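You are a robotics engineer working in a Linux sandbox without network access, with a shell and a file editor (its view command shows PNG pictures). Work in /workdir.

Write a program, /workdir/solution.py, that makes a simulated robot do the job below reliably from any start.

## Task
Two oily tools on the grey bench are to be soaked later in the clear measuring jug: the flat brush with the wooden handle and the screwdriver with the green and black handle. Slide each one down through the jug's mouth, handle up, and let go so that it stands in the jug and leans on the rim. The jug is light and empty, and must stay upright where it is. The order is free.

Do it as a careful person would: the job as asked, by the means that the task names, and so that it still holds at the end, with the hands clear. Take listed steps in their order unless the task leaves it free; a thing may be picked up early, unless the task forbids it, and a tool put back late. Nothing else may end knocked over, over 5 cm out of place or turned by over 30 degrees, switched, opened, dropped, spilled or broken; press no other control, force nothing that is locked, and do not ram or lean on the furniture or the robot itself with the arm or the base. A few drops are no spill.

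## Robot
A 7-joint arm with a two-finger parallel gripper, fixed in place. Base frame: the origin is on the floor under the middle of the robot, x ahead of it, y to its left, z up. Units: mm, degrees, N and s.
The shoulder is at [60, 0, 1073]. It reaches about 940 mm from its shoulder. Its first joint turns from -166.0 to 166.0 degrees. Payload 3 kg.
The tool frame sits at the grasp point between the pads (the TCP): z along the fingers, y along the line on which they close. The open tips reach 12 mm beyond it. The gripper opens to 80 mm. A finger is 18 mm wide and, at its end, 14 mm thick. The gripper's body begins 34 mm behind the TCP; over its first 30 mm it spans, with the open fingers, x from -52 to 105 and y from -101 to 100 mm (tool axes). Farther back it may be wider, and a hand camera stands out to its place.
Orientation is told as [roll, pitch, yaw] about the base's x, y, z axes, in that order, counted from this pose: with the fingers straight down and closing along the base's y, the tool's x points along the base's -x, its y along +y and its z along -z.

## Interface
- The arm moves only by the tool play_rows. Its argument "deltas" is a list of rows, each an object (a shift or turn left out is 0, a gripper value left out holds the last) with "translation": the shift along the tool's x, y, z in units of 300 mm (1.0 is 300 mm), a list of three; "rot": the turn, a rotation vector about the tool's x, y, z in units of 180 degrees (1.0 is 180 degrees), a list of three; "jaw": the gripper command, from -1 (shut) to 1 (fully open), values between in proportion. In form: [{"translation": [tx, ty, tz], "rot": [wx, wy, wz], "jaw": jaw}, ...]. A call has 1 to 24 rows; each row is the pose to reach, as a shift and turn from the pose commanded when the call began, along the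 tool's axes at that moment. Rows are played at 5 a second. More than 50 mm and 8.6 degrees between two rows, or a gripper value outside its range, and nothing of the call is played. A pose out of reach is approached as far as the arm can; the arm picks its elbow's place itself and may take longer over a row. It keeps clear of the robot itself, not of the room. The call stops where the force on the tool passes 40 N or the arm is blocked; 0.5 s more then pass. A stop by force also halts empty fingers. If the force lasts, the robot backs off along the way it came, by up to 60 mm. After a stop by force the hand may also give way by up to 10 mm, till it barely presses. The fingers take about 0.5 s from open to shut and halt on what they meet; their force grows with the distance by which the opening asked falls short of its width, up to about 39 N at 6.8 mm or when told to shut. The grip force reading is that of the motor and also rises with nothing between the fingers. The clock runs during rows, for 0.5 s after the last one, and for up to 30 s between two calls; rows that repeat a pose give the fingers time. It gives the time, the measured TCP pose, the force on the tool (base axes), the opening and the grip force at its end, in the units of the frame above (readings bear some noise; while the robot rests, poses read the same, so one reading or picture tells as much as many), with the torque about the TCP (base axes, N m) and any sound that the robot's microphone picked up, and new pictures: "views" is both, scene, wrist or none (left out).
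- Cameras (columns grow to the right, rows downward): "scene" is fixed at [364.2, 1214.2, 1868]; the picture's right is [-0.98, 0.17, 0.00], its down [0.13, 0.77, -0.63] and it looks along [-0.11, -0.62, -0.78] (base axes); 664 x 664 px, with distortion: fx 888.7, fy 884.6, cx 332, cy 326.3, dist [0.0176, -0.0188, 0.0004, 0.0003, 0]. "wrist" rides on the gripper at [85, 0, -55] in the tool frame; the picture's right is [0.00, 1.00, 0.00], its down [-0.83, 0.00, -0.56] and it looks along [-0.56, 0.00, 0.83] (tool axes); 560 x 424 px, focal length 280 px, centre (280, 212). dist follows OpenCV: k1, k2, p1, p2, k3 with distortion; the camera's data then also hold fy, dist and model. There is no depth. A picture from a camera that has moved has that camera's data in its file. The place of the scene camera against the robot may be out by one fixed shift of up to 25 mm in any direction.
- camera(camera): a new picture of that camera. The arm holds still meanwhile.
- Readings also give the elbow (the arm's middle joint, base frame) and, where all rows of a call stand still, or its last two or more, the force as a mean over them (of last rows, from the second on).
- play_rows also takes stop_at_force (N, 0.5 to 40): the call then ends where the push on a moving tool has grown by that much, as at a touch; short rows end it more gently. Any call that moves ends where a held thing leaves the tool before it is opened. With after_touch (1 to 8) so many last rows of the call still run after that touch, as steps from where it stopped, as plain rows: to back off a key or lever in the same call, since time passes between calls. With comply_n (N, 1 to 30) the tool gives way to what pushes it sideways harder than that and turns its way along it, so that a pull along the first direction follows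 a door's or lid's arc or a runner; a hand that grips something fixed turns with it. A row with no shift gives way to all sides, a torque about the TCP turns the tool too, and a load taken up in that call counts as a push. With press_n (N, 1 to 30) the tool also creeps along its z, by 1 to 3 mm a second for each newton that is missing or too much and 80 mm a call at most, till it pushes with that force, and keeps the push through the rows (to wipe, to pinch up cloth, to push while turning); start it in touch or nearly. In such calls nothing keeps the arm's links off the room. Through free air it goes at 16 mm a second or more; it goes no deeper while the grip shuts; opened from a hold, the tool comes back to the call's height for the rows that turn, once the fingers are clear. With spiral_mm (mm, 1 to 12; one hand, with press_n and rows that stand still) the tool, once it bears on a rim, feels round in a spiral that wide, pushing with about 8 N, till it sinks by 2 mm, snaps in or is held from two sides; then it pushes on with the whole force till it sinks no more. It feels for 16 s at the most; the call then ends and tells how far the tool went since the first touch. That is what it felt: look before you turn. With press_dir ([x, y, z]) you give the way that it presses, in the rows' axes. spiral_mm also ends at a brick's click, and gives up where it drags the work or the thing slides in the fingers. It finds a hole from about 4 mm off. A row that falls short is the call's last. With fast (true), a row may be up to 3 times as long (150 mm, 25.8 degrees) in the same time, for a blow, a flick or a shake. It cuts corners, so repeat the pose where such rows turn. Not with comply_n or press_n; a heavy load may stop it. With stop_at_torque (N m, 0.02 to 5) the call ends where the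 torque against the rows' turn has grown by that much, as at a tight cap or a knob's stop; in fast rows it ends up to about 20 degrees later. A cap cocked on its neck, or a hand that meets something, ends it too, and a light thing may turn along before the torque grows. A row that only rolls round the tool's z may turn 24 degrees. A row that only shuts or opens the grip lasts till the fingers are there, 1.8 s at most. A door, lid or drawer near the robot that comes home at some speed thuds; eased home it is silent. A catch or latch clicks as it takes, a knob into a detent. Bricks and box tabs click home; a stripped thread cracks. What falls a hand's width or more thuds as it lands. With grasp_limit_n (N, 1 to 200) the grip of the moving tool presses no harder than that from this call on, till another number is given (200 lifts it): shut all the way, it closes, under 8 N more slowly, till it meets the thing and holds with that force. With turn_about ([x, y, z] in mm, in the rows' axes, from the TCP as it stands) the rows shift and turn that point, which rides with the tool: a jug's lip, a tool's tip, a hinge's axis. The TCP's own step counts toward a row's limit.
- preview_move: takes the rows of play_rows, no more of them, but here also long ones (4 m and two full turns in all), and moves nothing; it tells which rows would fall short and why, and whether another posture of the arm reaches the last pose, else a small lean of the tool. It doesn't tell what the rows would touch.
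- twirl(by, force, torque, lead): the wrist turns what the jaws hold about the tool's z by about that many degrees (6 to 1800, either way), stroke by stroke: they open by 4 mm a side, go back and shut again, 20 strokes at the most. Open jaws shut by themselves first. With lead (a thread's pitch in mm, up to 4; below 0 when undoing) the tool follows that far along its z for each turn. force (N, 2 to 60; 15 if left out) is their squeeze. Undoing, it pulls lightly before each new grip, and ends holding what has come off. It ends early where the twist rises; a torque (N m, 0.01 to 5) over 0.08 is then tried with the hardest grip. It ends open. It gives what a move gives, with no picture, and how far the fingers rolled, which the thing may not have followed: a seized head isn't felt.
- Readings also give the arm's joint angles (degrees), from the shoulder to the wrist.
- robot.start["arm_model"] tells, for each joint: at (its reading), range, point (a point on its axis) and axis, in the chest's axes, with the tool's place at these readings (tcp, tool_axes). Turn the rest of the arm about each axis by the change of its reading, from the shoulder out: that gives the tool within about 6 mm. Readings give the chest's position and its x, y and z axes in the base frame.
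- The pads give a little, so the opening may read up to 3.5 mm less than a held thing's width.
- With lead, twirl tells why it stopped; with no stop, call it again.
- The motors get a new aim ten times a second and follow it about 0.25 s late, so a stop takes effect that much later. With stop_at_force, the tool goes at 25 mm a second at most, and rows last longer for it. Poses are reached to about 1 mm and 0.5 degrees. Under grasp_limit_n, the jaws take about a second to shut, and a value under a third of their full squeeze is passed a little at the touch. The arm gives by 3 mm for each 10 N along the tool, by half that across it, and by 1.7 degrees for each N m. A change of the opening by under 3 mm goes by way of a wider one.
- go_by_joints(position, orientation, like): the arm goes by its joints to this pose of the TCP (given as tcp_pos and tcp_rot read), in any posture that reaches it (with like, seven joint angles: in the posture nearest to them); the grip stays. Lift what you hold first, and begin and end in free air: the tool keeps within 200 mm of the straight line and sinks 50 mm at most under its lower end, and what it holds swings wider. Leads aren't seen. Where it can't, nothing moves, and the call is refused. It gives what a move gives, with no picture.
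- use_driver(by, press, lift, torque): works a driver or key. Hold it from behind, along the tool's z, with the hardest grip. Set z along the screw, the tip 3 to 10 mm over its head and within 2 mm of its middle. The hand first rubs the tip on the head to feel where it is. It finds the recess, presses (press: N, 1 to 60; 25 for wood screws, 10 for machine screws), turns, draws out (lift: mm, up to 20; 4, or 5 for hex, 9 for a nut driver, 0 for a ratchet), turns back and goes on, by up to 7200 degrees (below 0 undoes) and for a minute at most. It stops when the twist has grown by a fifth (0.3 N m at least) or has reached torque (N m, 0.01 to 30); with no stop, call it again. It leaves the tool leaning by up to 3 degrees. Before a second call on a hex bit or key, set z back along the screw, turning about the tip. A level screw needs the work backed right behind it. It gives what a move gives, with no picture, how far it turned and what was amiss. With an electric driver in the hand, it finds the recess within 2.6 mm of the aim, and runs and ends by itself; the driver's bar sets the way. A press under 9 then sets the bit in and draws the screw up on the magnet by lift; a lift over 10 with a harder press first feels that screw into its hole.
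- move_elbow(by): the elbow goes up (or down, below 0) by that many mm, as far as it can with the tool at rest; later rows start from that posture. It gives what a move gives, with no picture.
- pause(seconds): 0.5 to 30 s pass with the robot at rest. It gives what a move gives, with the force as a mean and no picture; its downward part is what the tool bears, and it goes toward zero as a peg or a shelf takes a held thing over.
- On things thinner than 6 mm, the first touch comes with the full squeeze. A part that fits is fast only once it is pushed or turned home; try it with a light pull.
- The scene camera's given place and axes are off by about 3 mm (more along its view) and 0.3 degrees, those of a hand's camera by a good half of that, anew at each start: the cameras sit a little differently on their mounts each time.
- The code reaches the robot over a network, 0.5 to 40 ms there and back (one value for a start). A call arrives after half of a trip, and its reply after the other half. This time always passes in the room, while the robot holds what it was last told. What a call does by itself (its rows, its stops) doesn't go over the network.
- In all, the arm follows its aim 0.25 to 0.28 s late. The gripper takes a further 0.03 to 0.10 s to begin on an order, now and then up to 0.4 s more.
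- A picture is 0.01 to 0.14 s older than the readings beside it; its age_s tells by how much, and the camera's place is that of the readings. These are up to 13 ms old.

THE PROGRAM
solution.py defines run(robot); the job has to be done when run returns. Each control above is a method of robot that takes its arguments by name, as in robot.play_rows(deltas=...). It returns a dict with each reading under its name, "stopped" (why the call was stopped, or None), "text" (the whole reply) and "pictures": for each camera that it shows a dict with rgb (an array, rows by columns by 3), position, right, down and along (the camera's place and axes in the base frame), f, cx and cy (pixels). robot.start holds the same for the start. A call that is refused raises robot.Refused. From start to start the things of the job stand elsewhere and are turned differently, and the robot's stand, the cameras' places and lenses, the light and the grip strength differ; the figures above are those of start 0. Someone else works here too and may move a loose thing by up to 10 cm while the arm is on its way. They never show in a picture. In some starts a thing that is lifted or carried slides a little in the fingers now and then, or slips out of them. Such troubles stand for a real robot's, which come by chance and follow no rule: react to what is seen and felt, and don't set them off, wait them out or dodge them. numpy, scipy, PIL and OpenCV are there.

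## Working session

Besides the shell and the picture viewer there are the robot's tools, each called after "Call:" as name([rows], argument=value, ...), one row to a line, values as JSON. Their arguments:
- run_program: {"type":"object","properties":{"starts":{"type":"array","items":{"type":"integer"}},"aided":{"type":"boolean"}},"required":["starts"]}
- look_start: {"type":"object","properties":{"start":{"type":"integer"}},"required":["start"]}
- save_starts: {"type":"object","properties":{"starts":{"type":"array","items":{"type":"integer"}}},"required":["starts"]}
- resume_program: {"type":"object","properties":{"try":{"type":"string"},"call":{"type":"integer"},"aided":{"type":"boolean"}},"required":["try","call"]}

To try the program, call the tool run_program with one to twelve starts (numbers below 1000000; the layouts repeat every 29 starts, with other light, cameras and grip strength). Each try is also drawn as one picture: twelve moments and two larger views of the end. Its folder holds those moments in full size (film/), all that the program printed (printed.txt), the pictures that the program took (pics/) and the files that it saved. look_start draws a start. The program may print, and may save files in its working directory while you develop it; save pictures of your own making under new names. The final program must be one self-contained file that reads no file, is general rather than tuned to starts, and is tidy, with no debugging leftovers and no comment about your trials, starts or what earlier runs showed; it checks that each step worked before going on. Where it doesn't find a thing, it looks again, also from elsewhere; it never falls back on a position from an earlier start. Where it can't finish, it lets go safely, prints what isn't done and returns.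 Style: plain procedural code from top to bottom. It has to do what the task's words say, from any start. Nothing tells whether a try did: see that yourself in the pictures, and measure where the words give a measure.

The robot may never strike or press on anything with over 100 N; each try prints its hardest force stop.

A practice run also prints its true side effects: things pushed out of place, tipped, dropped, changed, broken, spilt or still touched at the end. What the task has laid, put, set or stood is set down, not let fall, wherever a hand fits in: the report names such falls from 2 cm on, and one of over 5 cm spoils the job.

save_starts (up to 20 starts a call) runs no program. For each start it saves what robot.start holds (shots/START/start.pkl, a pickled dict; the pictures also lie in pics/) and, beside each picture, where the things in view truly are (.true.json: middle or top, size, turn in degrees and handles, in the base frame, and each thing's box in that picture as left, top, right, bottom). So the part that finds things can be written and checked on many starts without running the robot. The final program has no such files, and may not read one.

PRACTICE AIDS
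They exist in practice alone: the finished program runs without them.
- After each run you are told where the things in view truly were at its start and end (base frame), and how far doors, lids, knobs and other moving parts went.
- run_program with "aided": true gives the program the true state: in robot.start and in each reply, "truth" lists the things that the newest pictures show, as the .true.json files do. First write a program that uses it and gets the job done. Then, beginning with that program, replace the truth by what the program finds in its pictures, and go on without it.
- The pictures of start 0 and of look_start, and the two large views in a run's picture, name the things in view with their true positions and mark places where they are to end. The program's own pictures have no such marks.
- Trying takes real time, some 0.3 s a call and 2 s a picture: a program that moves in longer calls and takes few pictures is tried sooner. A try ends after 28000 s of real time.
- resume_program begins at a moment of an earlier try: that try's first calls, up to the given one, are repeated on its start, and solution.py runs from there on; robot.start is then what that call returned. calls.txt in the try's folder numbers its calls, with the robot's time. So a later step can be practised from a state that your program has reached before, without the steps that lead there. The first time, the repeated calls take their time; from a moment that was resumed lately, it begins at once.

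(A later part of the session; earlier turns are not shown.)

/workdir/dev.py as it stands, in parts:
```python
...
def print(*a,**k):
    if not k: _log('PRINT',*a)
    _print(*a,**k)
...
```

Call:
run_program(starts=[215,216,217,218,220,221,222,223,224,225,226,227], aided=true)

```text
start 215: the program ran to its end; ended at 300 s after 173 calls; force stops 0; side effects: none; picture: runs/022_start215/film.png
truly, at the start (base frame, mm): chip brush middle [906.0, 162.0, 738.0], turned 145.0 degrees; measuring jug middle [734.0, 39.0, 802.0], turned 45.0 degrees; cross screwdriver middle [518.0, 30.0, 745.0], turned 45.0 degrees
truly, at the end (base frame, mm): chip brush middle [767.0, 27.0, 842.0], turned 179.0 degrees; measuring jug middle [734.0, 39.0, 802.0], turned 45.0 degrees; cross screwdriver middle [725.0, 32.0, 824.0], turned -89.0 degrees; aluminium blank middle [654.0, -209.0, 771.0], turned -135.0 degrees; aluminium blank middle [689.0, -244.0, 771.0], turned -135.0 degrees; milled heart middle [810.0, -89.0, 743.0], turned -138.0 degrees; parts tray middle [811.0, -87.0, 739.0], turned -134.0 degrees; aluminium blank middle [594.0, -269.0, 771.0], turned -135.0 degrees; milled heart middle [857.0, -42.0, 743.0], turned -131.0 degrees; blank rack middle [641.0, -257.0, 741.0], turned -135.0 degrees
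truly, parts that move: light switch turns from 0 (shut) to 60 (open) degrees: 60 at the start, 60 to 60 on the way, 60 at the end; main switch turns from 0 (shut) to 90 (open) degrees: 90 at the start, 90 to 90 on the way, 90 at the end; vice switch turns from 0 (shut) to 60 (open) degrees: 0 at the start, 0 to 0 on the way, 0 at the end; program switch turns from 0 (shut) to 60 (open) degrees: 0 at the start, 0 to 0 on the way, 0 at the end
Trouble: the brush slipped out of the fingers.
Both tools stand in the jug.

start 216: the program ran to its end; ended at 204 s after 124 calls; force stops 0; side effects: none; picture: runs/022_start216/film.png
truly, at the start (base frame, mm): chip brush middle [791.0, 181.0, 738.0], turned -40.0 degrees; measuring jug middle [584.0, 53.0, 802.0], turned 126.0 degrees; cross screwdriver middle [296.0, -256.0, 745.0], turned 19.0 degrees
truly, at the end (base frame, mm): chip brush middle [583.0, 75.0, 839.0], turned -73.0 degrees; measuring jug middle [584.0, 53.0, 802.0], turned 126.0 degrees; cross screwdriver middle [595.0, 44.0, 824.0], turned -164.0 degrees; aluminium blank middle [587.0, -258.0, 771.0], turned -135.0 degrees; milled heart middle [743.0, -138.0, 743.0], turned -138.0 degrees; parts tray middle [744.0, -136.0, 739.0], turned -134.0 degrees; milled heart middle [790.0, -91.0, 743.0], turned -131.0 degrees; aluminium blank middle [622.0, -293.0, 771.0], turned -135.0 degrees; aluminium blank middle [526.0, -318.0, 771.0], turned -135.0 degrees
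truly, parts that move: light switch turns from 0 (shut) to 60 (open) degrees: 60 at the start, 60 to 60 on the way, 60 at the end; vice switch turns from 0 (shut) to 60 (open) degrees: 0 at the start, 0 to 0 on the way, 0 at the end; program switch turns from 0 (shut) to 60 (open) degrees: 0 at the start, 0 to 0 on the way, 0 at the end; main switch turns from 0 (shut) to 90 (open) degrees: 90 at the start, 90 to 90 on the way, 90 at the end; table button slides from 0 (shut) to 4 (open) mm: -0 at the start, -0 to -0 on the way, -0 at the end; reset button slides from 0 (shut) to 4 (open) mm: -0 at the start, -0 to -0 on the way, -0 at the end; stop button slides from 0 (shut) to 4 (open) mm: -0 at the start, -0 to -0 on the way, -0 at the end; start button slides from 0 (shut) to 4 (open) mm: -0 at the start, -0 to -0 on the way, -0 at the end
Both tools stand in the jug.

start 217: the program ran to its end; ended at 333 s after 211 calls; force stops 0; side effects: none; picture: runs/022_start217/film.png
truly, at the start (base frame, mm): chip brush middle [786.0, 228.0, 738.0], turned 130.0 degrees; measuring jug middle [506.0, 66.0, 802.0], turned -128.0 degrees; cross screwdriver middle [239.0, -205.0, 745.0], turned 11.0 degrees
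truly, at the end (base frame, mm): chip brush middle [494.0, 115.0, 842.0], turned -60.0 degrees; measuring jug middle [506.0, 66.0, 802.0], turned -128.0 degrees; cross screwdriver middle [518.0, 84.0, 823.0], turned -146.0 degrees; milled heart middle [707.0, -122.0, 743.0], turned -131.0 degrees; milled heart middle [660.0, -169.0, 743.0], turned -138.0 degrees; parts tray middle [660.0, -167.0, 739.0], turned -134.0 degrees
truly, parts that move: light switch turns from 0 (shut) to 60 (open) degrees: 60 at the start, 60 to 60 on the way, 60 at the end; vice switch turns from 0 (shut) to 60 (open) degrees: 0 at the start, 0 to 0 on the way, 0 at the end; main switch turns from 0 (shut) to 90 (open) degrees: 90 at the start, 90 to 90 on the way, 90 at the end; program switch turns from 0 (shut) to 60 (open) degrees: 0 at the start, 0 to 0 on the way, 0 at the end; table button slides from 0 (shut) to 4 (open) mm: -0 at the start, -0 to -0 on the way, -0 at the end; reset button slides from 0 (shut) to 4 (open) mm: -0 at the start, -0 to -0 on the way, -0 at the end; stop button slides from 0 (shut) to 4 (open) mm: -0 at the start, -0 to -0 on the way, -0 at the end
Trouble: the screwdriver slipped out of the fingers.
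Both tools stand in the jug.

start 218: the program ran to its end; ended at 201 s after 124 calls; force stops 0; side effects: none; picture: runs/022_start218/film.png
truly, at the start (base frame, mm): chip brush middle [846.0, 358.0, 738.0], turned -25.0 degrees; measuring jug middle [735.0, 111.0, 802.0], turned 118.0 degrees; cross screwdriver middle [520.0, -204.0, 745.0], turned 67.0 degrees
truly, at the end (base frame, mm): chip brush middle [744.0, 138.0, 841.0], turned -90.0 degrees; measuring jug middle [735.0, 111.0, 802.0], turned 118.0 degrees; cross screwdriver middle [745.0, 99.0, 824.0], turned -178.0 degrees; milled heart middle [868.0, -169.0, 743.0], turned -131.0 degrees
truly, parts that move: light switch turns from 0 (shut) to 60 (open) degrees: 60 at the start, 60 to 60 on the way, 60 at the end; main switch turns from 0 (shut) to 90 (open) degrees: 90 at the start, 90 to 90 on the way, 90 at the end; vice switch turns from 0 (shut) to 60 (open) degrees: 0 at the start, 0 to 0 on the way, 0 at the end; program switch turns from 0 (shut) to 60 (open) degrees: 0 at the start, 0 to 0 on the way, 0 at the end; table button slides from 0 (shut) to 4 (open) mm: -0 at the start, -0 to -0 on the way, -0 at the end; reset button slides from 0 (shut) to 4 (open) mm: -0 at the start, -0 to -0 on the way, -0 at the end; stop button slides from 0 (shut) to 4 (open) mm: -0 at the start, -0 to -0 on the way, -0 at the end
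Trouble: the screwdriver no longer lies where it lay.
Both tools stand in the jug.

start 220: the program ran to its end; ended at 243 s after 145 calls; force stops 0; side effects: none; picture: runs/022_start220/film.png
truly, at the start (base frame, mm): chip brush middle [879.0, 138.0, 738.0], turned 154.0 degrees; measuring jug middle [765.0, -82.0, 802.0], turned 46.0 degrees; cross screwdriver middle [491.0, -150.0, 745.0], turned 23.0 degrees; light switch middle [441.0, -448.0, 782.0], turned to 60.0 degrees (shut 0.0, open 60.0); vice switch middle [391.0, -497.0, 782.0], turned to 0.0 degrees (shut 0.0, open 60.0); program switch middle [338.0, -550.0, 782.0], turned to 0.0 degrees (shut 0.0, open 60.0); main switch middle [491.0, -502.0, 795.0], turned to 90.0 degrees (shut 0.0, open 90.0); table button middle [288.0, -602.0, 775.0], slid to -0.0 (shut 0.0, open 4.0)
truly, at the end (base frame, mm): chip brush middle [755.0, -51.0, 842.0], turned -90.0 degrees; measuring jug middle [764.0, -82.0, 802.0], turned 46.0 degrees; cross screwdriver middle [758.0, -91.0, 824.0], turned 179.0 degrees; milled heart middle [867.0, -261.0, 743.0], turned -138.0 degrees; milled heart middle [914.0, -214.0, 743.0], turned -131.0 degrees; parts tray middle [868.0, -259.0, 739.0], turned -134.0 degrees; aluminium blank middle [710.0, -381.0, 771.0], turned -135.0 degrees; aluminium blank middle [746.0, -417.0, 771.0], turned -135.0 degrees
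truly, parts that move: light switch turns from 0 (shut) to 60 (open) degrees: 60 at the start, 60 to 60 on the way, 60 at the end; vice switch turns from 0 (shut) to 60 (open) degrees: 0 at the start, 0 to 0 on the way, 0 at the end; program switch turns from 0 (shut) to 60 (open) degrees: 0 at the start, 0 to 0 on the way, 0 at the end; main switch turns from 0 (shut) to 90 (open) degrees: 90 at the start, 90 to 90 on the way, 90 at the end; table button slides from 0 (shut) to 4 (open) mm: -0 at the start, -0 to -0 on the way, -0 at the end
Both tools stand in the jug.

start 221: the program ran to its end; ended at 197 s after 121 calls; force stops 0; side effects: none; picture: runs/022_start221/film.png
truly, at the start (base frame, mm): chip brush middle [781.0, 267.0, 738.0], turned 174.0 degrees; measuring jug middle [692.0, 43.0, 802.0], turned 124.0 degrees; cross screwdriver middle [590.0, -10.0, 745.0], turned -45.0 degrees
truly, at the end (base frame, mm): chip brush middle [735.0, 15.0, 840.0], turned 152.0 degrees; measuring jug middle [692.0, 43.0, 802.0], turned 123.0 degrees; cross screwdriver middle [700.0, 36.0, 824.0], turned -124.0 degrees; aluminium blank middle [666.0, -266.0, 771.0], turned -135.0 degrees; milled heart middle [823.0, -146.0, 743.0], turned -138.0 degrees; aluminium blank middle [701.0, -301.0, 771.0], turned -135.0 degrees; parts tray middle [823.0, -144.0, 739.0], turned -134.0 degrees; milled heart middle [869.0, -99.0, 743.0], turned -131.0 degrees; aluminium blank middle [606.0, -326.0, 771.0], turned -135.0 degrees; blank rack middle [653.0, -314.0, 741.0], turned -135.0 degrees
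Both tools stand in the jug.

start 222: the program ran to its end; ended at 269 s after 153 calls; force stops 0; side effects: none; picture: runs/022_start222/film.png
truly, at the start (base frame, mm): chip brush middle [928.0, 129.0, 738.0], turned -150.0 degrees; measuring jug middle [662.0, 182.0, 802.0], turned -40.0 degrees; cross screwdriver middle [556.0, -11.0, 745.0], turned -46.0 degrees
truly, at the end (base frame, mm): chip brush middle [695.0, 192.0, 843.0], turned 180.0 degrees; measuring jug middle [662.0, 182.0, 802.0], turned -40.0 degrees; cross screwdriver middle [649.0, 195.0, 824.0], turned -92.0 degrees; milled heart middle [778.0, -50.0, 743.0], turned -131.0 degrees; milled heart middle [731.0, -97.0, 743.0], turned -138.0 degrees; parts tray middle [732.0, -95.0, 739.0], turned -134.0 degrees; aluminium blank middle [575.0, -217.0, 771.0], turned -135.0 degrees; aluminium blank middle [610.0, -253.0, 771.0], turned -135.0 degrees
Both tools stand in the jug.

start 223: the program ran to its end; ended at 278 s after 165 calls; force stops 0; side effects: none; picture: runs/022_start223/film.png
truly, at the start (base frame, mm): chip brush middle [882.0, 260.0, 738.0], turned -28.0 degrees; measuring jug middle [600.0, 97.0, 802.0], turned -167.0 degrees; cross screwdriver middle [387.0, -130.0, 745.0], turned 114.0 degrees
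truly, at the end (base frame, mm): chip brush middle [579.0, 120.0, 841.0], turned -29.0 degrees; measuring jug middle [600.0, 97.0, 802.0], turned -167.0 degrees; cross screwdriver middle [616.0, 103.0, 824.0], turned -122.0 degrees; milled heart middle [754.0, -126.0, 743.0], turned -131.0 degrees; milled heart middle [707.0, -172.0, 743.0], turned -138.0 degrees; parts tray middle [708.0, -170.0, 739.0], turned -134.0 degrees
truly, parts that move: light switch turns from 0 (shut) to 60 (open) degrees: 60 at the start, 60 to 60 on the way, 60 at the end; vice switch turns from 0 (shut) to 60 (open) degrees: 0 at the start, 0 to 0 on the way, 0 at the end; main switch turns from 0 (shut) to 90 (open) degrees: 90 at the start, 90 to 90 on the way, 90 at the end; program switch turns from 0 (shut) to 60 (open) degrees: 0 at the start, 0 to 0 on the way, 0 at the end
Trouble: the screwdriver no longer lies where it lay.
Both tools stand in the jug.

start 224: the program ran to its end; ended at 255 s after 140 calls; force stops 0; side effects: none; picture: runs/022_start224/film.png
truly, at the start (base frame, mm): chip brush middle [350.0, 268.0, 738.0], turned -53.0 degrees; measuring jug middle [667.0, -38.0, 802.0], turned -165.0 degrees; cross screwdriver middle [892.0, 108.0, 745.0], turned -173.0 degrees
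truly, at the end (base frame, mm): chip brush middle [684.0, -71.0, 839.0], turned 90.0 degrees; measuring jug middle [667.0, -38.0, 802.0], turned -165.0 degrees; cross screwdriver middle [687.0, -30.0, 823.0], turned 168.0 degrees
truly, parts that move: light switch turns from 0 (shut) to 60 (open) degrees: 60 at the start, 60 to 60 on the way, 60 at the end; main switch turns from 0 (shut) to 90 (open) degrees: 90 at the start, 90 to 90 on the way, 90 at the end; vice switch turns from 0 (shut) to 60 (open) degrees: 0 at the start, 0 to 0 on the way, 0 at the end
Both tools stand in the jug.

start 225: the program ran to its end; ended at 311 s after 185 calls; force stops 0; side effects: none; picture: runs/022_start225/film.png
truly, at the start (base frame, mm): chip brush middle [360.0, 239.0, 738.0], turned 81.0 degrees; measuring jug middle [554.0, 189.0, 802.0], turned 3.0 degrees; cross screwdriver middle [857.0, 120.0, 745.0], turned 41.0 degrees
truly, at the end (base frame, mm): chip brush middle [540.0, 227.0, 841.0], turned -89.0 degrees; measuring jug middle [554.0, 189.0, 802.0], turned 3.0 degrees; cross screwdriver middle [549.0, 187.0, 820.0], turned 180.0 degrees; milled heart middle [595.0, 386.0, 743.0], turned 4.0 degrees; milled heart middle [661.0, 386.0, 743.0], turned -3.0 degrees; parts tray middle [659.0, 385.0, 739.0], turned 1.0 degrees
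Trouble: the screwdriver no longer lies where it lay.
Both tools stand in the jug.

start 226: the program ran to its end; ended at 244 s after 151 calls; force stops 0; side effects: none; picture: runs/022_start226/film.png
truly, at the start (base frame, mm): chip brush middle [392.0, 679.0, 738.0], turned 150.0 degrees; measuring jug middle [341.0, 490.0, 802.0], turned -83.0 degrees; cross screwdriver middle [316.0, 263.0, 745.0], turned 177.0 degrees; aluminium blank middle [510.0, 215.0, 771.0], turned -90.0 degrees; milled heart middle [536.0, 411.0, 743.0], turned -93.0 degrees; parts tray middle [535.0, 413.0, 739.0], turned -89.0 degrees; milled heart middle [536.0, 477.0, 743.0], turned -86.0 degrees; aluminium blank middle [560.0, 215.0, 771.0], turned -90.0 degrees; aluminium blank middle [510.0, 130.0, 771.0], turned -90.0 degrees
truly, at the end (base frame, mm): chip brush middle [305.0, 525.0, 841.0], turned -28.0 degrees; measuring jug middle [341.0, 490.0, 802.0], turned -83.0 degrees; cross screwdriver middle [344.0, 509.0, 823.0], turned -111.0 degrees; milled heart middle [536.0, 477.0, 743.0], turned -86.0 degrees; milled heart middle [536.0, 411.0, 743.0], turned -93.0 degrees; parts tray middle [535.0, 413.0, 739.0], turned -89.0 degrees; aluminium blank middle [510.0, 215.0, 771.0], turned -90.0 degrees; aluminium blank middle [560.0, 215.0, 771.0], turned -90.0 degrees
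truly, parts that move: light switch turns from 0 (shut) to 60 (open) degrees: 60 at the start, 60 to 60 on the way, 60 at the end; main switch turns from 0 (shut) to 90 (open) degrees: 90 at the start, 90 to 90 on the way, 90 at the end; vice switch turns from 0 (shut) to 60 (open) degrees: 0 at the start, 0 to 0 on the way, 0 at the end; program switch turns from 0 (shut) to 60 (open) degrees: 0 at the start, 0 to 0 on the way, 0 at the end; table button slides from 0 (shut) to 4 (open) mm: -0 at the start, -0 to -0 on the way, -0 at the end; reset button slides from 0 (shut) to 4 (open) mm: -0 at the start, -0 to -0 on the way, -0 at the end
Trouble: the screwdriver no longer lies where it lay.
Both tools stand in the jug.

start 227: the program ran to its end; ended at 284 s after 172 calls; force stops 0; side effects: none; picture: runs/022_start227/film.png
truly, at the start (base frame, mm): chip brush middle [925.0, 86.0, 738.0], turned 55.0 degrees; measuring jug middle [651.0, 42.0, 802.0], turned -117.0 degrees; cross screwdriver middle [360.0, -257.0, 745.0], turned -121.0 degrees
truly, at the end (base frame, mm): chip brush middle [638.0, 89.0, 841.0], turned -60.0 degrees; measuring jug middle [651.0, 42.0, 802.0], turned -117.0 degrees; cross screwdriver middle [662.0, 56.0, 824.0], turned -150.0 degrees; milled heart middle [736.0, -108.0, 743.0], turned -131.0 degrees; milled heart middle [690.0, -155.0, 743.0], turned -138.0 degrees; parts tray middle [690.0, -153.0, 739.0], turned -134.0 degrees; aluminium blank middle [533.0, -275.0, 771.0], turned -135.0 degrees
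truly, parts that move: light switch turns from 0 (shut) to 60 (open) degrees: 60 at the start, 60 to 60 on the way, 60 at the end; vice switch turns from 0 (shut) to 60 (open) degrees: 0 at the start, 0 to 0 on the way, 0 at the end; main switch turns from 0 (shut) to 90 (open) degrees: 90 at the start, 90 to 90 on the way, 90 at the end; program switch turns from 0 (shut) to 60 (open) degrees: 0 at the start, 0 to 0 on the way, 0 at the end; table button slides from 0 (shut) to 4 (open) mm: -0 at the start, -0 to -0 on the way, -0 at the end; reset button slides from 0 (shut) to 4 (open) mm: -0 at the start, -0 to -0 on the way, -0 at the end
Trouble: the screwdriver no longer lies where it lay.
Both tools stand in the jug.
```

```bash
cd /workdir && python3 rep.py 022 | cut -c1-500; grep -h "hover" runs/02[12]_start*/dev.txt | awk '{print $4,$6}' | sort -n | head -30 | tr '\n' ';'; echo; grep -B3 "no longer" runs/02[12]_start*/dev.txt | grep hover | cut -c1-150
```

```text
215: drag3 sc@84/0.06 sc@26/0.55 P23>90/h34 s.44 s.40 drag220 br@196/-0.5 br@30/0.64 [215 brush slipped out of fingers.] br@30/0.64 P13>-0/h32 P13>-0/h25 s.45 s.44 [299 Both tools stand in jug.] sc [5,-42,4] 30>94 r-1.1 br [18,-1,12] 13>-1 r1.1
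216: drag3 sc@41/0.06 sc@26/0.55 P23>15/h34 s.54 s.50 br@30/0.64 P13>105/h37 s.47 s.41 [204 Both tools stand in jug.] sc [-40,-11,2] 30>17 r-2.0 br [1,-3,12] 21>107 r0.6
217: drag3 sc@28/-0.45 sc@26/0.69 [85 screwdriver slipped out of fingers.] sc@26/0.55 P23>30/h34 s.50 s.49 drag3 br@140/0.0 br@30/0.64 P13>120/h37 P13>135/h27 s.48 s.44 L.43 P13>120/h22 s.48 s.41 L.41 P13>120/h17 s.47 s.39 [333 Both tools stand in jug.] sc [-31,-23,1] 30>37 r-0.4 br [-10,16,11] 13>118 r-0.2
218: drag3 sc@84/0.06 [39 screwdriver no longer lies where it lay.] sc@26/0.55 P23>-0/h34 s.50 s.49 br@30/0.64 P13>90/h37 P13>90/h31 s.44 s.34 [200 Both tools stand in jug.] sc [-41,0,2] 30>1 r-3.2 br [0,10,10] 16>87 r0.2
220: drag3 sc@84/0.06 sc@26/0.69 P23>-0/h24 s.54 s.53 drag3 br@168/0.0 br@30/0.64 P13>90/h37 P13>90/h26 s.47 s.41 [243 Both tools stand in jug.] sc [-41,1,2] 30>-1 r-2.1 br [-1,14,11] 15>87 r0.6
221: sc@26/0.69 P23>60/h24 s.58 s.56 drag3 br@140/0.0 br@30/0.64 P15>-30/h35 s.43 s.43 [197 Both tools stand in jug.] sc [-24,-33,3] 30>56 r-0.7 br [5,-1,12] 18>-27 r0.6
222: nodrag sc@26/0.69 P23>90/h24 s.62 s.60 nodrag stroke drag220 br@168/0.0 br@30/0.64 P13>-0/h37 P13>-0/h32 s.50 s.51 [269 Both tools stand in jug.] sc [-2,-41,3] 30>89 r-1.2 br [21,0,11] 12>1 r0.6
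223: drag3 sc@42/0.32 [38 screwdriver no longer lies where it lay.] drag3 sc@84/0.06 sc@26/0.55 P23>60/h34 s.55 s.52 drag3 br@28/0.26 br@30/0.64 P13>150/h37 s.46 s.40 [278 Both tools stand in jug.] sc [-21,-35,2] 30>58 r-2.2 br [-10,5,12] 16>151 r-0.1
224: drag110 sc@168/0.06 drag3 sc@84/0.06 sc@26/0.69 P23>-15/h24 s.52 s.49 br@30/0.64 P15>-90/h35 s.45 s.38 [254 Both tools stand in jug.] sc [-39,10,2] 30>-9 r-1.3 br [3,0,12] 20>-90 r1.0
225: drag3 sc@84/0.06 sc@26/0.69 [77 screwdriver no longer lies where it lay.] drag3 sc@28/0.06 nodrag sc@26/0.69 P23>-0/h24 s.54 s.53 drag3 br@140/-0.26 br@30/0.64 P13>90/h37 s.51 s.47 [311 Both tools stand in jug.] sc [-39,3,1] 29>-3 r-1.5 br [1,7,12] 17>90 r1.4
226: drag3 sc@14/0.06 [38 screwdriver no longer lies where it lay.] drag3 sc@56/0.32 sc@26/0.55 P23>60/h34 s.59 s.57 br@30/0.64 P13>150/h37 s.52 s.54 [244 Both tools stand in jug.] sc [-21,-36,1] 30>62 r-1.5 br [-8,4,11] 17>150 r0.3
227: drag3 sc@84/0.55 [43 screwdriver no longer lies where it lay.] drag3 sc@83/0.06 sc@26/0.55 P23>30/h34 s.43 s.41 drag3 br@14/0.26 br@30/0.64 P13>120/h37 P13>120/h29 s.38 s.36 [283 Both tools stand in jug.] sc [-34,-22,3] 30>31 r-1.9 br [-5,7,12] 17>119 r0.5
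0.00 0.0;0.00 0.0;0.00 0.0;0.00 0.0;0.00 0.0;0.00 0.0;0.00 0.0;0.00 0.0;0.00 0.0;0.00 0.0;0.00 0.0;0.78 0.8;0.79 0.4;0.79 0.9;0.79 1.6;0.79 2.3;0.80 0.4;0.80 0.7;0.80 0.8;0.80 0.9;0.80 1.2;0.80 2.2;0.80 2.5;0.80 2.8;0.81 0.3;0.81 0.4;0.81 0.5;0.81 0.9;0.81 1.0;0.81 1.4;
runs/021_start128/dev.txt- 36.4  hover v9 0.00 gap 0.0 err mid [-53.4, 59.9, -5.9] dir [4.6, -3.5]
runs/021_start135/dev.txt- 40.4  hover v9 0.00 gap 0.0 err mid [6.5, 78.9, -2.2] dir [6.3, -1.4]
runs/021_start205/dev.txt- 36.7  hover v9 0.00 gap 0.0 err mid [26.8, 43.1, -1.0] dir [1.4, -3.5]
runs/021_start207/dev.txt- 85.8  hover v14 0.00 gap 0.0 err mid [14.9, 51.9, -1.7] dir [4.3, -3.5]
runs/021_start210/dev.txt- 39.5  hover v9 0.00 gap 0.0 err mid [-38.4, -45.3, -5.0] dir [-3.0, -3.5]
runs/021_start211/dev.txt- 42.2  hover v9 0.00 gap 0.0 err mid [-46.2, -22.8, -5.5] dir [-0.3, -3.5]
runs/022_start218/dev.txt- 39.9  hover v9 0.00 gap 0.0 err mid [6.8, -65.8, -2.2] dir [-11.5, -3.4]
runs/022_start223/dev.txt- 38.0  hover v9 0.00 gap 0.0 err mid [70.2, 59.8, 1.7] dir [4.7, -3.5]
runs/022_start225/dev.txt- 77.0  hover v14 0.00 gap 0.0 err mid [26.6, -59.9, 6.0] dir [-7.6, 3.7]
runs/022_start226/dev.txt- 38.1  hover v9 0.00 gap 0.0 err mid [38.9, -79.9, 1.7] dir [-1.2, -0.4]
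runs/022_start227/dev.txt- 43.2  hover v9 0.00 gap 0.0 err mid [-20.4, 47.8, -3.9] dir [2.2, -3.5]
```

View /workdir/runs/022_start225/film.png

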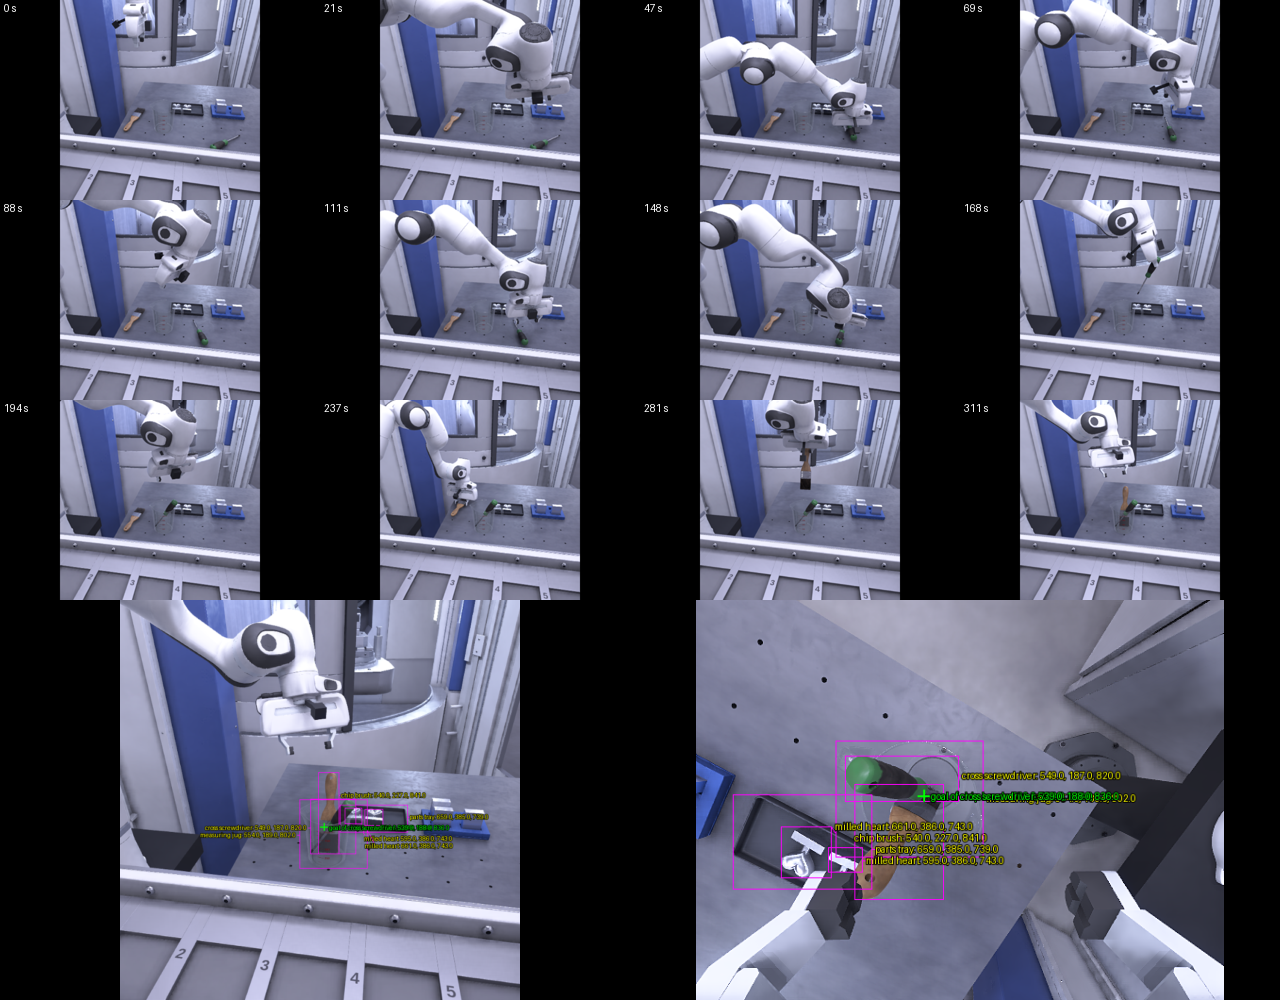

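```bash
cd /workdir && tail -42 runs/022_start217/dev.txt | cut -c1-190 | sed 's/the commanded pose now lies on the ro*//'; echo; grep -A22 "take screwdriver \[26" runs/021_start211/dev.txt | cut -c1-170 | head -16;  tail -22 runs/021_start211/dev.txt | cut -c1-200
```

```text
220.3 take brush [30.0, 0.0, 8.0] z [0.64, -0.0, -0.77] D
232.4  hover v43 0.96 gap 1.0 err mid [-4.5, -0.1, 0.5] dir [0.5, 0.0]
236.3  holding w 30.2
236.3  find_held v44 0.97 gap 8.1 tilt 43.0 [28.1, -0.0, 5.9] err mid [-2.7, 0.8, -0.8] dir [0.6, -2.8]
240.2  find_held v45 0.96 gap 1.9 tilt 43.6 [27.5, -0.0, 5.7] err mid [-2.2, -0.1, -1.9] dir [0.6, -3.5]
240.2  plan 44 ('tip', [-6, 10, 6], 'lean 13 to 120', 'hand tilt 37', 'score 31.8') t0.1
247.1  find_held v46 0.91 gap 33.7 tilt 52.7 [27.7, 0.0, 7.2] err mid [-3.2, -0.7, -1.0] dir [-0.8, -2.3]
247.1  plan 44 ('tip', [-8, 8, 6], 'lean 13 to 135', 'hand tilt 27', 'score 32.8') t0.1
249.4  find_held v47 0.91 gap 1.6 tilt 53.2 [27.2, 0.0, 7.0] err mid [-3.6, -0.6, -1.5] dir [-0.5, -2.6]
250.8  jug v47 n1 0.48 [511, 83] -130 err [-3.7, 5.3] -2
254.4  jug v47 n1 0.44 [510, 87] -130 err [-4.5, 10.0] -2
254.4  find_held v48 0.90 gap 16.3 tilt 57.5 [26.7, 0.0, 7.5] err mid [-4.1, -0.4, -0.9] dir [-0.1, -2.0]
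256.3    stop 155 play_rows stopped in row 2: the force on the tool changed by as much as was asked;  [-0.3, 0.7, 1.8]
256.3    slide short 63.6 [6, -12, 2, 131, 22, 79, -135]
265.9 survey [514, 78] v50 t0.2
265.9  jug v50 n2 0.43 [514, 79] -135 err [-0.5, 1.4] -7
265.9  find_held v51 0.95 gap 4.4 tilt 59.1 [27.0, 0.0, 6.3] err mid [-4.2, 0.1, -0.9] dir [0.0, -3.2]
265.9  plan 44 ('tip', [-6, 10, 6], 'lean 13 to 120', 'hand tilt 22', 'score 33.1') t0.1
270.5  find_held v52 0.91 gap 4.4 tilt 58.8 [26.8, 0.0, 7.2] err mid [-3.2, -0.3, -1.1] dir [0.3, -2.8]
271.9  jug v52 n1 0.48 [511, 83] -130 err [-3.7, 5.3] -2
275.6  jug v52 n1 0.41 [511, 84] -65 err [-3.7, 6.3] 63
275.6  find_held v53 0.91 gap 2.7 tilt 58.1 [27.1, 0.0, 8.2] err mid [-4.1, -0.1, -1.1] dir [-0.3, -2.3]
280.0  find_held v54 0.90 gap 3.0 tilt 58.4 [27.0, 0.0, 7.3] err mid [-4.2, 0.0, -1.0] dir [-0.3, -2.6]
284.1    stop 175 play_rows stopped in row 10: the force on the tool changed by as much as was asked;  [-0.7, 0.7, -0.2]
297.3 survey [514, 79] v56 t0.2
297.3  jug v56 n2 0.41 [514, 79] -135 err [-0.5, 1.4] -7
297.3  find_held v57 0.95 gap 22.9 tilt 63.4 [16.9, 0.0, 8.0] err mid [-5.2, -0.4, 0.6] dir [-0.4, -1.8]
297.3  plan 44 ('tip', [-6, 10, 6], 'lean 13 to 120', 'hand tilt 17', 'score 33.4') t0.1
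301.7  find_held v58 0.92 gap 5.1 tilt 63.0 [16.7, 0.0, 13.0] err mid [-4.8, 0.1, -0.4] dir [-0.2, -0.1]
303.1  jug v58 n1 0.47 [511, 83] -130 err [-3.7, 5.3] -2
307.9  jug v58 n1 0.39 [511, 83] -75 err [-4.4, 5.6] 52
307.9  find_held v59 0.92 gap 3.7 tilt 63.6 [17.1, 0.0, 11.1] err mid [-5.0, 0.3, 0.4] dir [0.2, 0.5]
312.2  find_held v60 0.91 gap 1.9 tilt 63.2 [16.6, 0.0, 9.8] err mid [-5.0, -0.1, 0.2] dir [0.4, -1.1]
318.2    stop 198 play_rows stopped in row 7: the force on the tool changed by as much as was asked;  [0.2, -0.5, 0.6]
318.2    slide short 14.8 [11, -2, 0, 142, 21, 48, -124]
318.2 open; tip [-5.9, 11.7, 12.3]
333.3 survey [514, 79] v64 t4.1
333.3  jug v64 n4 0.37 [514, 78] -130 err [-0.5, 0.7] -2
333.3  standing screwdriver 0.88 tip [-31, -23, 1] lean 30 to 37 err mid [0.1, 2.4, -6.8] dir [2.2, -5.0] rim -0.4
333.3  standing brush 0.95 tip [-10, 16, 11] lean 13 to 118 err mid [-6.1, -0.6, 0.1] dir [-0.5, 0.5] rim -0.2
333.3 PRINT Both tools stand in the jug.
333.3 cpu 65

112.8 take screwdriver [26.0, 0.0, 0.0] z [0.69, -0.0, -0.73] D
127.2  hover v23 0.80 gap 2.8 err mid [-1.8, -2.1, -2.7] dir [-1.0, -3.5]
131.2  holding w 33.0
131.2  find_held v24 0.91 gap 5.7 tilt 41.7 [27.6, 0.0, 4.7] err mid [-2.5, -2.2, -5.3] dir [-2.1, -2.6]
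135.1  find_held v25 0.93 gap 1.8 tilt 40.7 [27.9, 0.0, 6.0] err mid [-2.5, -2.1, -4.9] dir [-2.1, -1.7]
135.1  plan 480 ('tip', [-6, 23, 5], 'lean 23 to -75', 'hand tilt 69', 'score 36.7') t0.2
143.5  find_held v26 0.83 gap 3.5 tilt 39.9 [28.7, 0.0, 7.1] err mid [-4.1, -1.3, -4.7] dir [-1.0, -0.2]
144.9  jug v26 n1 0.34 [587, 672] 20 err [-11.9, -6.3] 0
151.1 survey [599, 676] v28 t0.2
151.1  jug v28 n2 0.51 [598, 676] 20 err [-1.0, -2.3] 0
151.1  find_held v29 0.93 gap 2.4 tilt 40.4 [28.2, 0.0, 6.3] err mid [-2.9, -1.6, -4.6] dir [-0.9, -0.9]
151.1  plan 480 ('tip', [-6, 23, 5], 'lean 23 to -75', 'hand tilt 69', 'score 36.7') t0.2
155.2  find_held v30 0.83 gap 4.0 tilt 39.9 [28.5, 0.0, 7.7] err mid [-4.5, -2.1, -5.2] dir [-1.6, -0.4]
156.6  jug v30 n1 0.34 [587, 672] 20 err [-12.2, -6.3] 0
160.5  jug v30 n1 0.34 [587, 681] 15 err [-12.3, 3.2] -5
160.5  find_held v31 0.80 gap 4.4 tilt 39.6 [28.5, 0.0, 8.0] err mid [-3.8, -2.1, -4.8] dir [-2.0, -0.1]
271.4  find_held v49 0.93 gap 7.4 tilt 44.9 [27.5, -0.0, 5.0] err mid [-2.0, -0.8, -3.1] dir [-0.2, -5.3]
272.8  jug v49 n1 0.29 [588, 681] 15 err [-11.5, 3.2] -5
276.4  jug v49 n1 0.26 [587, 681] 15 err [-11.9, 3.2] -5
278.9    REFUSED go_by_joints it found no way there; nothing moved
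286.8 survey [599, 676] v51 t0.2
286.8  jug v51 n2 0.43 [600, 677] 15 err [0.3, -1.3] -5
286.8  find_held v52 0.95 gap 2.7 tilt 44.0 [28.8, -0.0, 5.7] err mid [-2.2, -0.4, -2.2] dir [-0.1, -4.3]
286.8  plan 54 ('tip', [-12, -3, 6], 'lean 13 to -165', 'hand tilt 61', 'score 29.0') t0.1
293.6  find_held v53 0.92 gap 0.7 tilt 45.1 [27.5, -0.0, 5.1] err mid [-2.0, -0.8, -3.5] dir [-0.7, -5.0]
294.9  jug v53 n1 0.26 [588, 682] 20 err [-11.6, 4.2] 0
298.6  jug v53 n1 0.25 [587, 681] 10 err [-11.9, 3.5] -10
298.6  find_held v54 0.90 gap 1.3 tilt 44.5 [27.8, -0.0, 6.1] err mid [-2.1, -0.1, -3.4] dir [0.2, -4.9]
303.0  find_held v55 0.91 gap 0.7 tilt 45.0 [27.2, -0.0, 5.5] err mid [-1.0, -0.5, -3.4] dir [-0.6, -5.4]
310.0    stop 183 play_rows stopped in row 12: the force on the tool changed by as much as was asked; the commanded pose now lies on the r [0.6, 1.0, -0.1]
310.0    slide short 10.5 [97, 65, -57, 87, -24, 9, 89]
310.0 open; tip [-11.1, -2.2, 8.4]
327.1 survey [600, 677] v59 t3.2
327.1  jug v59 n4 0.37 [600, 677] 20 err [1.0, -1.3] 0
327.1  standing screwdriver 0.93 tip [-7, 42, 4] lean 30 to -76 err mid [-1.9, -2.4, 1.1] dir [-0.8, 2.6] rim -0.4
327.1  standing brush 0.92 tip [-14, -6, 12] lean 17 to -163 err mid [-6.7, -1.1, 1.2] dir [0.3, 0.6] rim 2.1
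327.1 PRINT Both tools stand in the jug.
327.1 cpu 70
```

```bash
cd /workdir && python3 - <<'E'
import glob,re,numpy as np
S={'screwdriver':[],'brush':[]};J={1:[],2:[],4:[]};Ly=[];H=[]
for f in glob.glob('runs/01[5-9]_*/dev.txt')+glob.glob('runs/02*/dev.txt'):
    L=open(f).read().splitlines()
    for i,l in enumerate(L):
        m=re.search(r'standing (\w+) ([\d.]+) tip \[(.*?)\] lean (\d+).*err mid \[(.*?)\]',l)
        if m:
            e=np.linalg.norm(eval(m[5])); tip=eval(m[3]); ok=float(m[2])>0.4 and np.hypot(*tip[:2])<57 and tip[2]<30 and int(m[4])<45
            S[m[1]].append((float(m[2]),round(e,1),ok,f[5:17],tip,int(m[4])))
        m=re.search(r' jug v\d+ n(\d) ([\d.]+) .*err \[(.*?)\]',l)
        if m: J[int(m[1])].append((float(m[2]),round(np.linalg.norm(eval(m[3])),1),f[5:17]))
        m=re.search(r' lying (\w+) ([\d.]+) .*err mid \[(.*?)\]',l)
        if m and not l.startswith('  0.0'): Ly.append((float(m[2]),round(np.linalg.norm(eval(m[3])),1),m[1],f[5:17]))
        m=re.search(r'find_held v\d+ ([\d.]+) .*err mid \[(.*?)\]',l)
        if m: H.append((float(m[1]),round(np.linalg.norm(eval(m[2])),1),f[5:17]))
for k,v in S.items():
    print(k,len(v),'true low',sorted([x for x in v if x[1]<25])[:3]); print('  true rejected',[x for x in v if x[1]<25 and not x[2]]); print('  false accepted',[x for x in v if x[1]>=25 and x[2]])
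    print('  tip r max',max(np.hypot(*x[4][:2]) for x in v if x[1]<25),'z max',max(x[4][2] for x in v if x[1]<25))
for k,v in J.items(): print('jug',k,len(v),'low',sorted(v)[:4],'worst',sorted(v,key=lambda x:-x[1])[:4])
print('lying low',sorted([x for x in Ly if x[1]<15])[:4],'false',sorted([x for x in Ly if x[1]>=15])[::-1][:8])
print('held low',sorted(H)[:5],'worst',sorted(H,key=lambda x:-x[1])[:5])
E
```

```text
screwdriver 168 true low [(0.88, np.float64(6.6), True, '022_start226', (-20, -34, 1), 29), (0.88, np.float64(7.0), True, '021_start135', (1, -38, 2), 28), (0.88, np.float64(7.2), True, '022_start217', (-31, -23, 1), 30)]
  true rejected []
  false accepted []
  tip r max 43.174066289845804 z max 5
brush 106 true low [(0.76, np.float64(3.0), np.False_, '015_start12/', (31, 203, -72), 44), (0.8, np.float64(16.3), np.False_, '021_start210', (195, 150, -107), 13), (0.82, np.float64(22.8), np.False_, '022_start226', (-38, 225, 24), 88)]
  true rejected [(0.89, np.float64(18.8), np.False_, '015_start12/', (20, 219, -46), 70), (0.86, np.float64(15.3), np.False_, '015_start12/', (21, 207, -69), 55), (0.76, np.float64(3.0), np.False_, '015_start12/', (31, 203, -72), 44), (0.9, np.float64(4.9), np.False_, '015_start12/', (-10, 208, -17), 76), (0.95, np.float64(4.3), np.False_, '018_start23/', (-35, 232, -4), 84), (0.88, np.float64(6.0), np.False_, '016_start0/d', (-56, 291, -37), 68), (0.82, np.float64(22.8), np.False_, '022_start226', (-38, 225, 24), 88), (0.95, np.float64(5.4), np.False_, '022_start226', (-39, 226, 16), 93), (0.8, np.float64(16.3), np.False_, '021_start210', (195, 150, -107), 13)]
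  false accepted []
  tip r max 296.33933252270106 z max 24
jug 1 349 low [(0.17, np.float64(397.1), '021_start211'), (0.2, np.float64(9.8), '021_start203'), (0.22, np.float64(3.2), '018_start20/'), (0.22, np.float64(3.4), '018_start20/')] worst [(0.17, np.float64(397.1), '021_start211'), (0.38, np.float64(21.5), '021_start205'), (0.42, np.float64(17.1), '016_start14/'), (0.35, np.float64(17.0), '016_start14/')]
jug 2 19 low [(0.26, np.float64(2.3), '016_start5/d'), (0.28, np.float64(2.4), '016_start5/d'), (0.29, np.float64(2.9), '016_start5/d'), (0.32, np.float64(1.6), '015_start6/d')] worst [(0.29, np.float64(2.9), '016_start5/d'), (0.51, np.float64(2.5), '021_start211'), (0.28, np.float64(2.4), '016_start5/d'), (0.26, np.float64(2.3), '016_start5/d')]
jug 4 276 low [(0.3, np.float64(0.2), '021_start213'), (0.3, np.float64(0.8), '018_start20/'), (0.33, np.float64(0.4), '016_start13/'), (0.35, np.float64(0.9), '018_start22/')] worst [(0.4, np.float64(3.3), '018_start25/'), (0.4, np.float64(2.8), '016_start17/'), (0.58, np.float64(2.4), '018_start5/d'), (0.58, np.float64(2.4), '018_start5/d')]
lying low [(0.43, np.float64(2.4), 'screwdriver', '016_start2/d'), (0.61, np.float64(0.7), 'screwdriver', '020_start128'), (0.7, np.float64(4.9), 'screwdriver', '019_start128'), (0.76, np.float64(5.3), 'screwdriver', '018_start22/')] false [(0.47, np.float64(806.0), 'screwdriver', '020_start128'), (0.39, np.float64(758.2), 'screwdriver', '020_start128'), (0.36, np.float64(641.5), 'screwdriver', '016_start2/d')]
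held low [(0.77, np.float64(5.9), '021_start211'), (0.79, np.float64(6.2), '018_start8/d'), (0.8, np.float64(6.5), '021_start211'), (0.81, np.float64(6.0), '018_start8/d'), (0.82, np.float64(6.6), '018_start8/d')] worst [(0.83, np.float64(7.2), '021_start211'), (0.91, np.float64(7.2), '022_start222'), (0.91, np.float64(7.0), '021_start204'), (0.9, np.float64(6.8), '019_start137'), (0.89, np.float64(6.8), '019_start137')]
```

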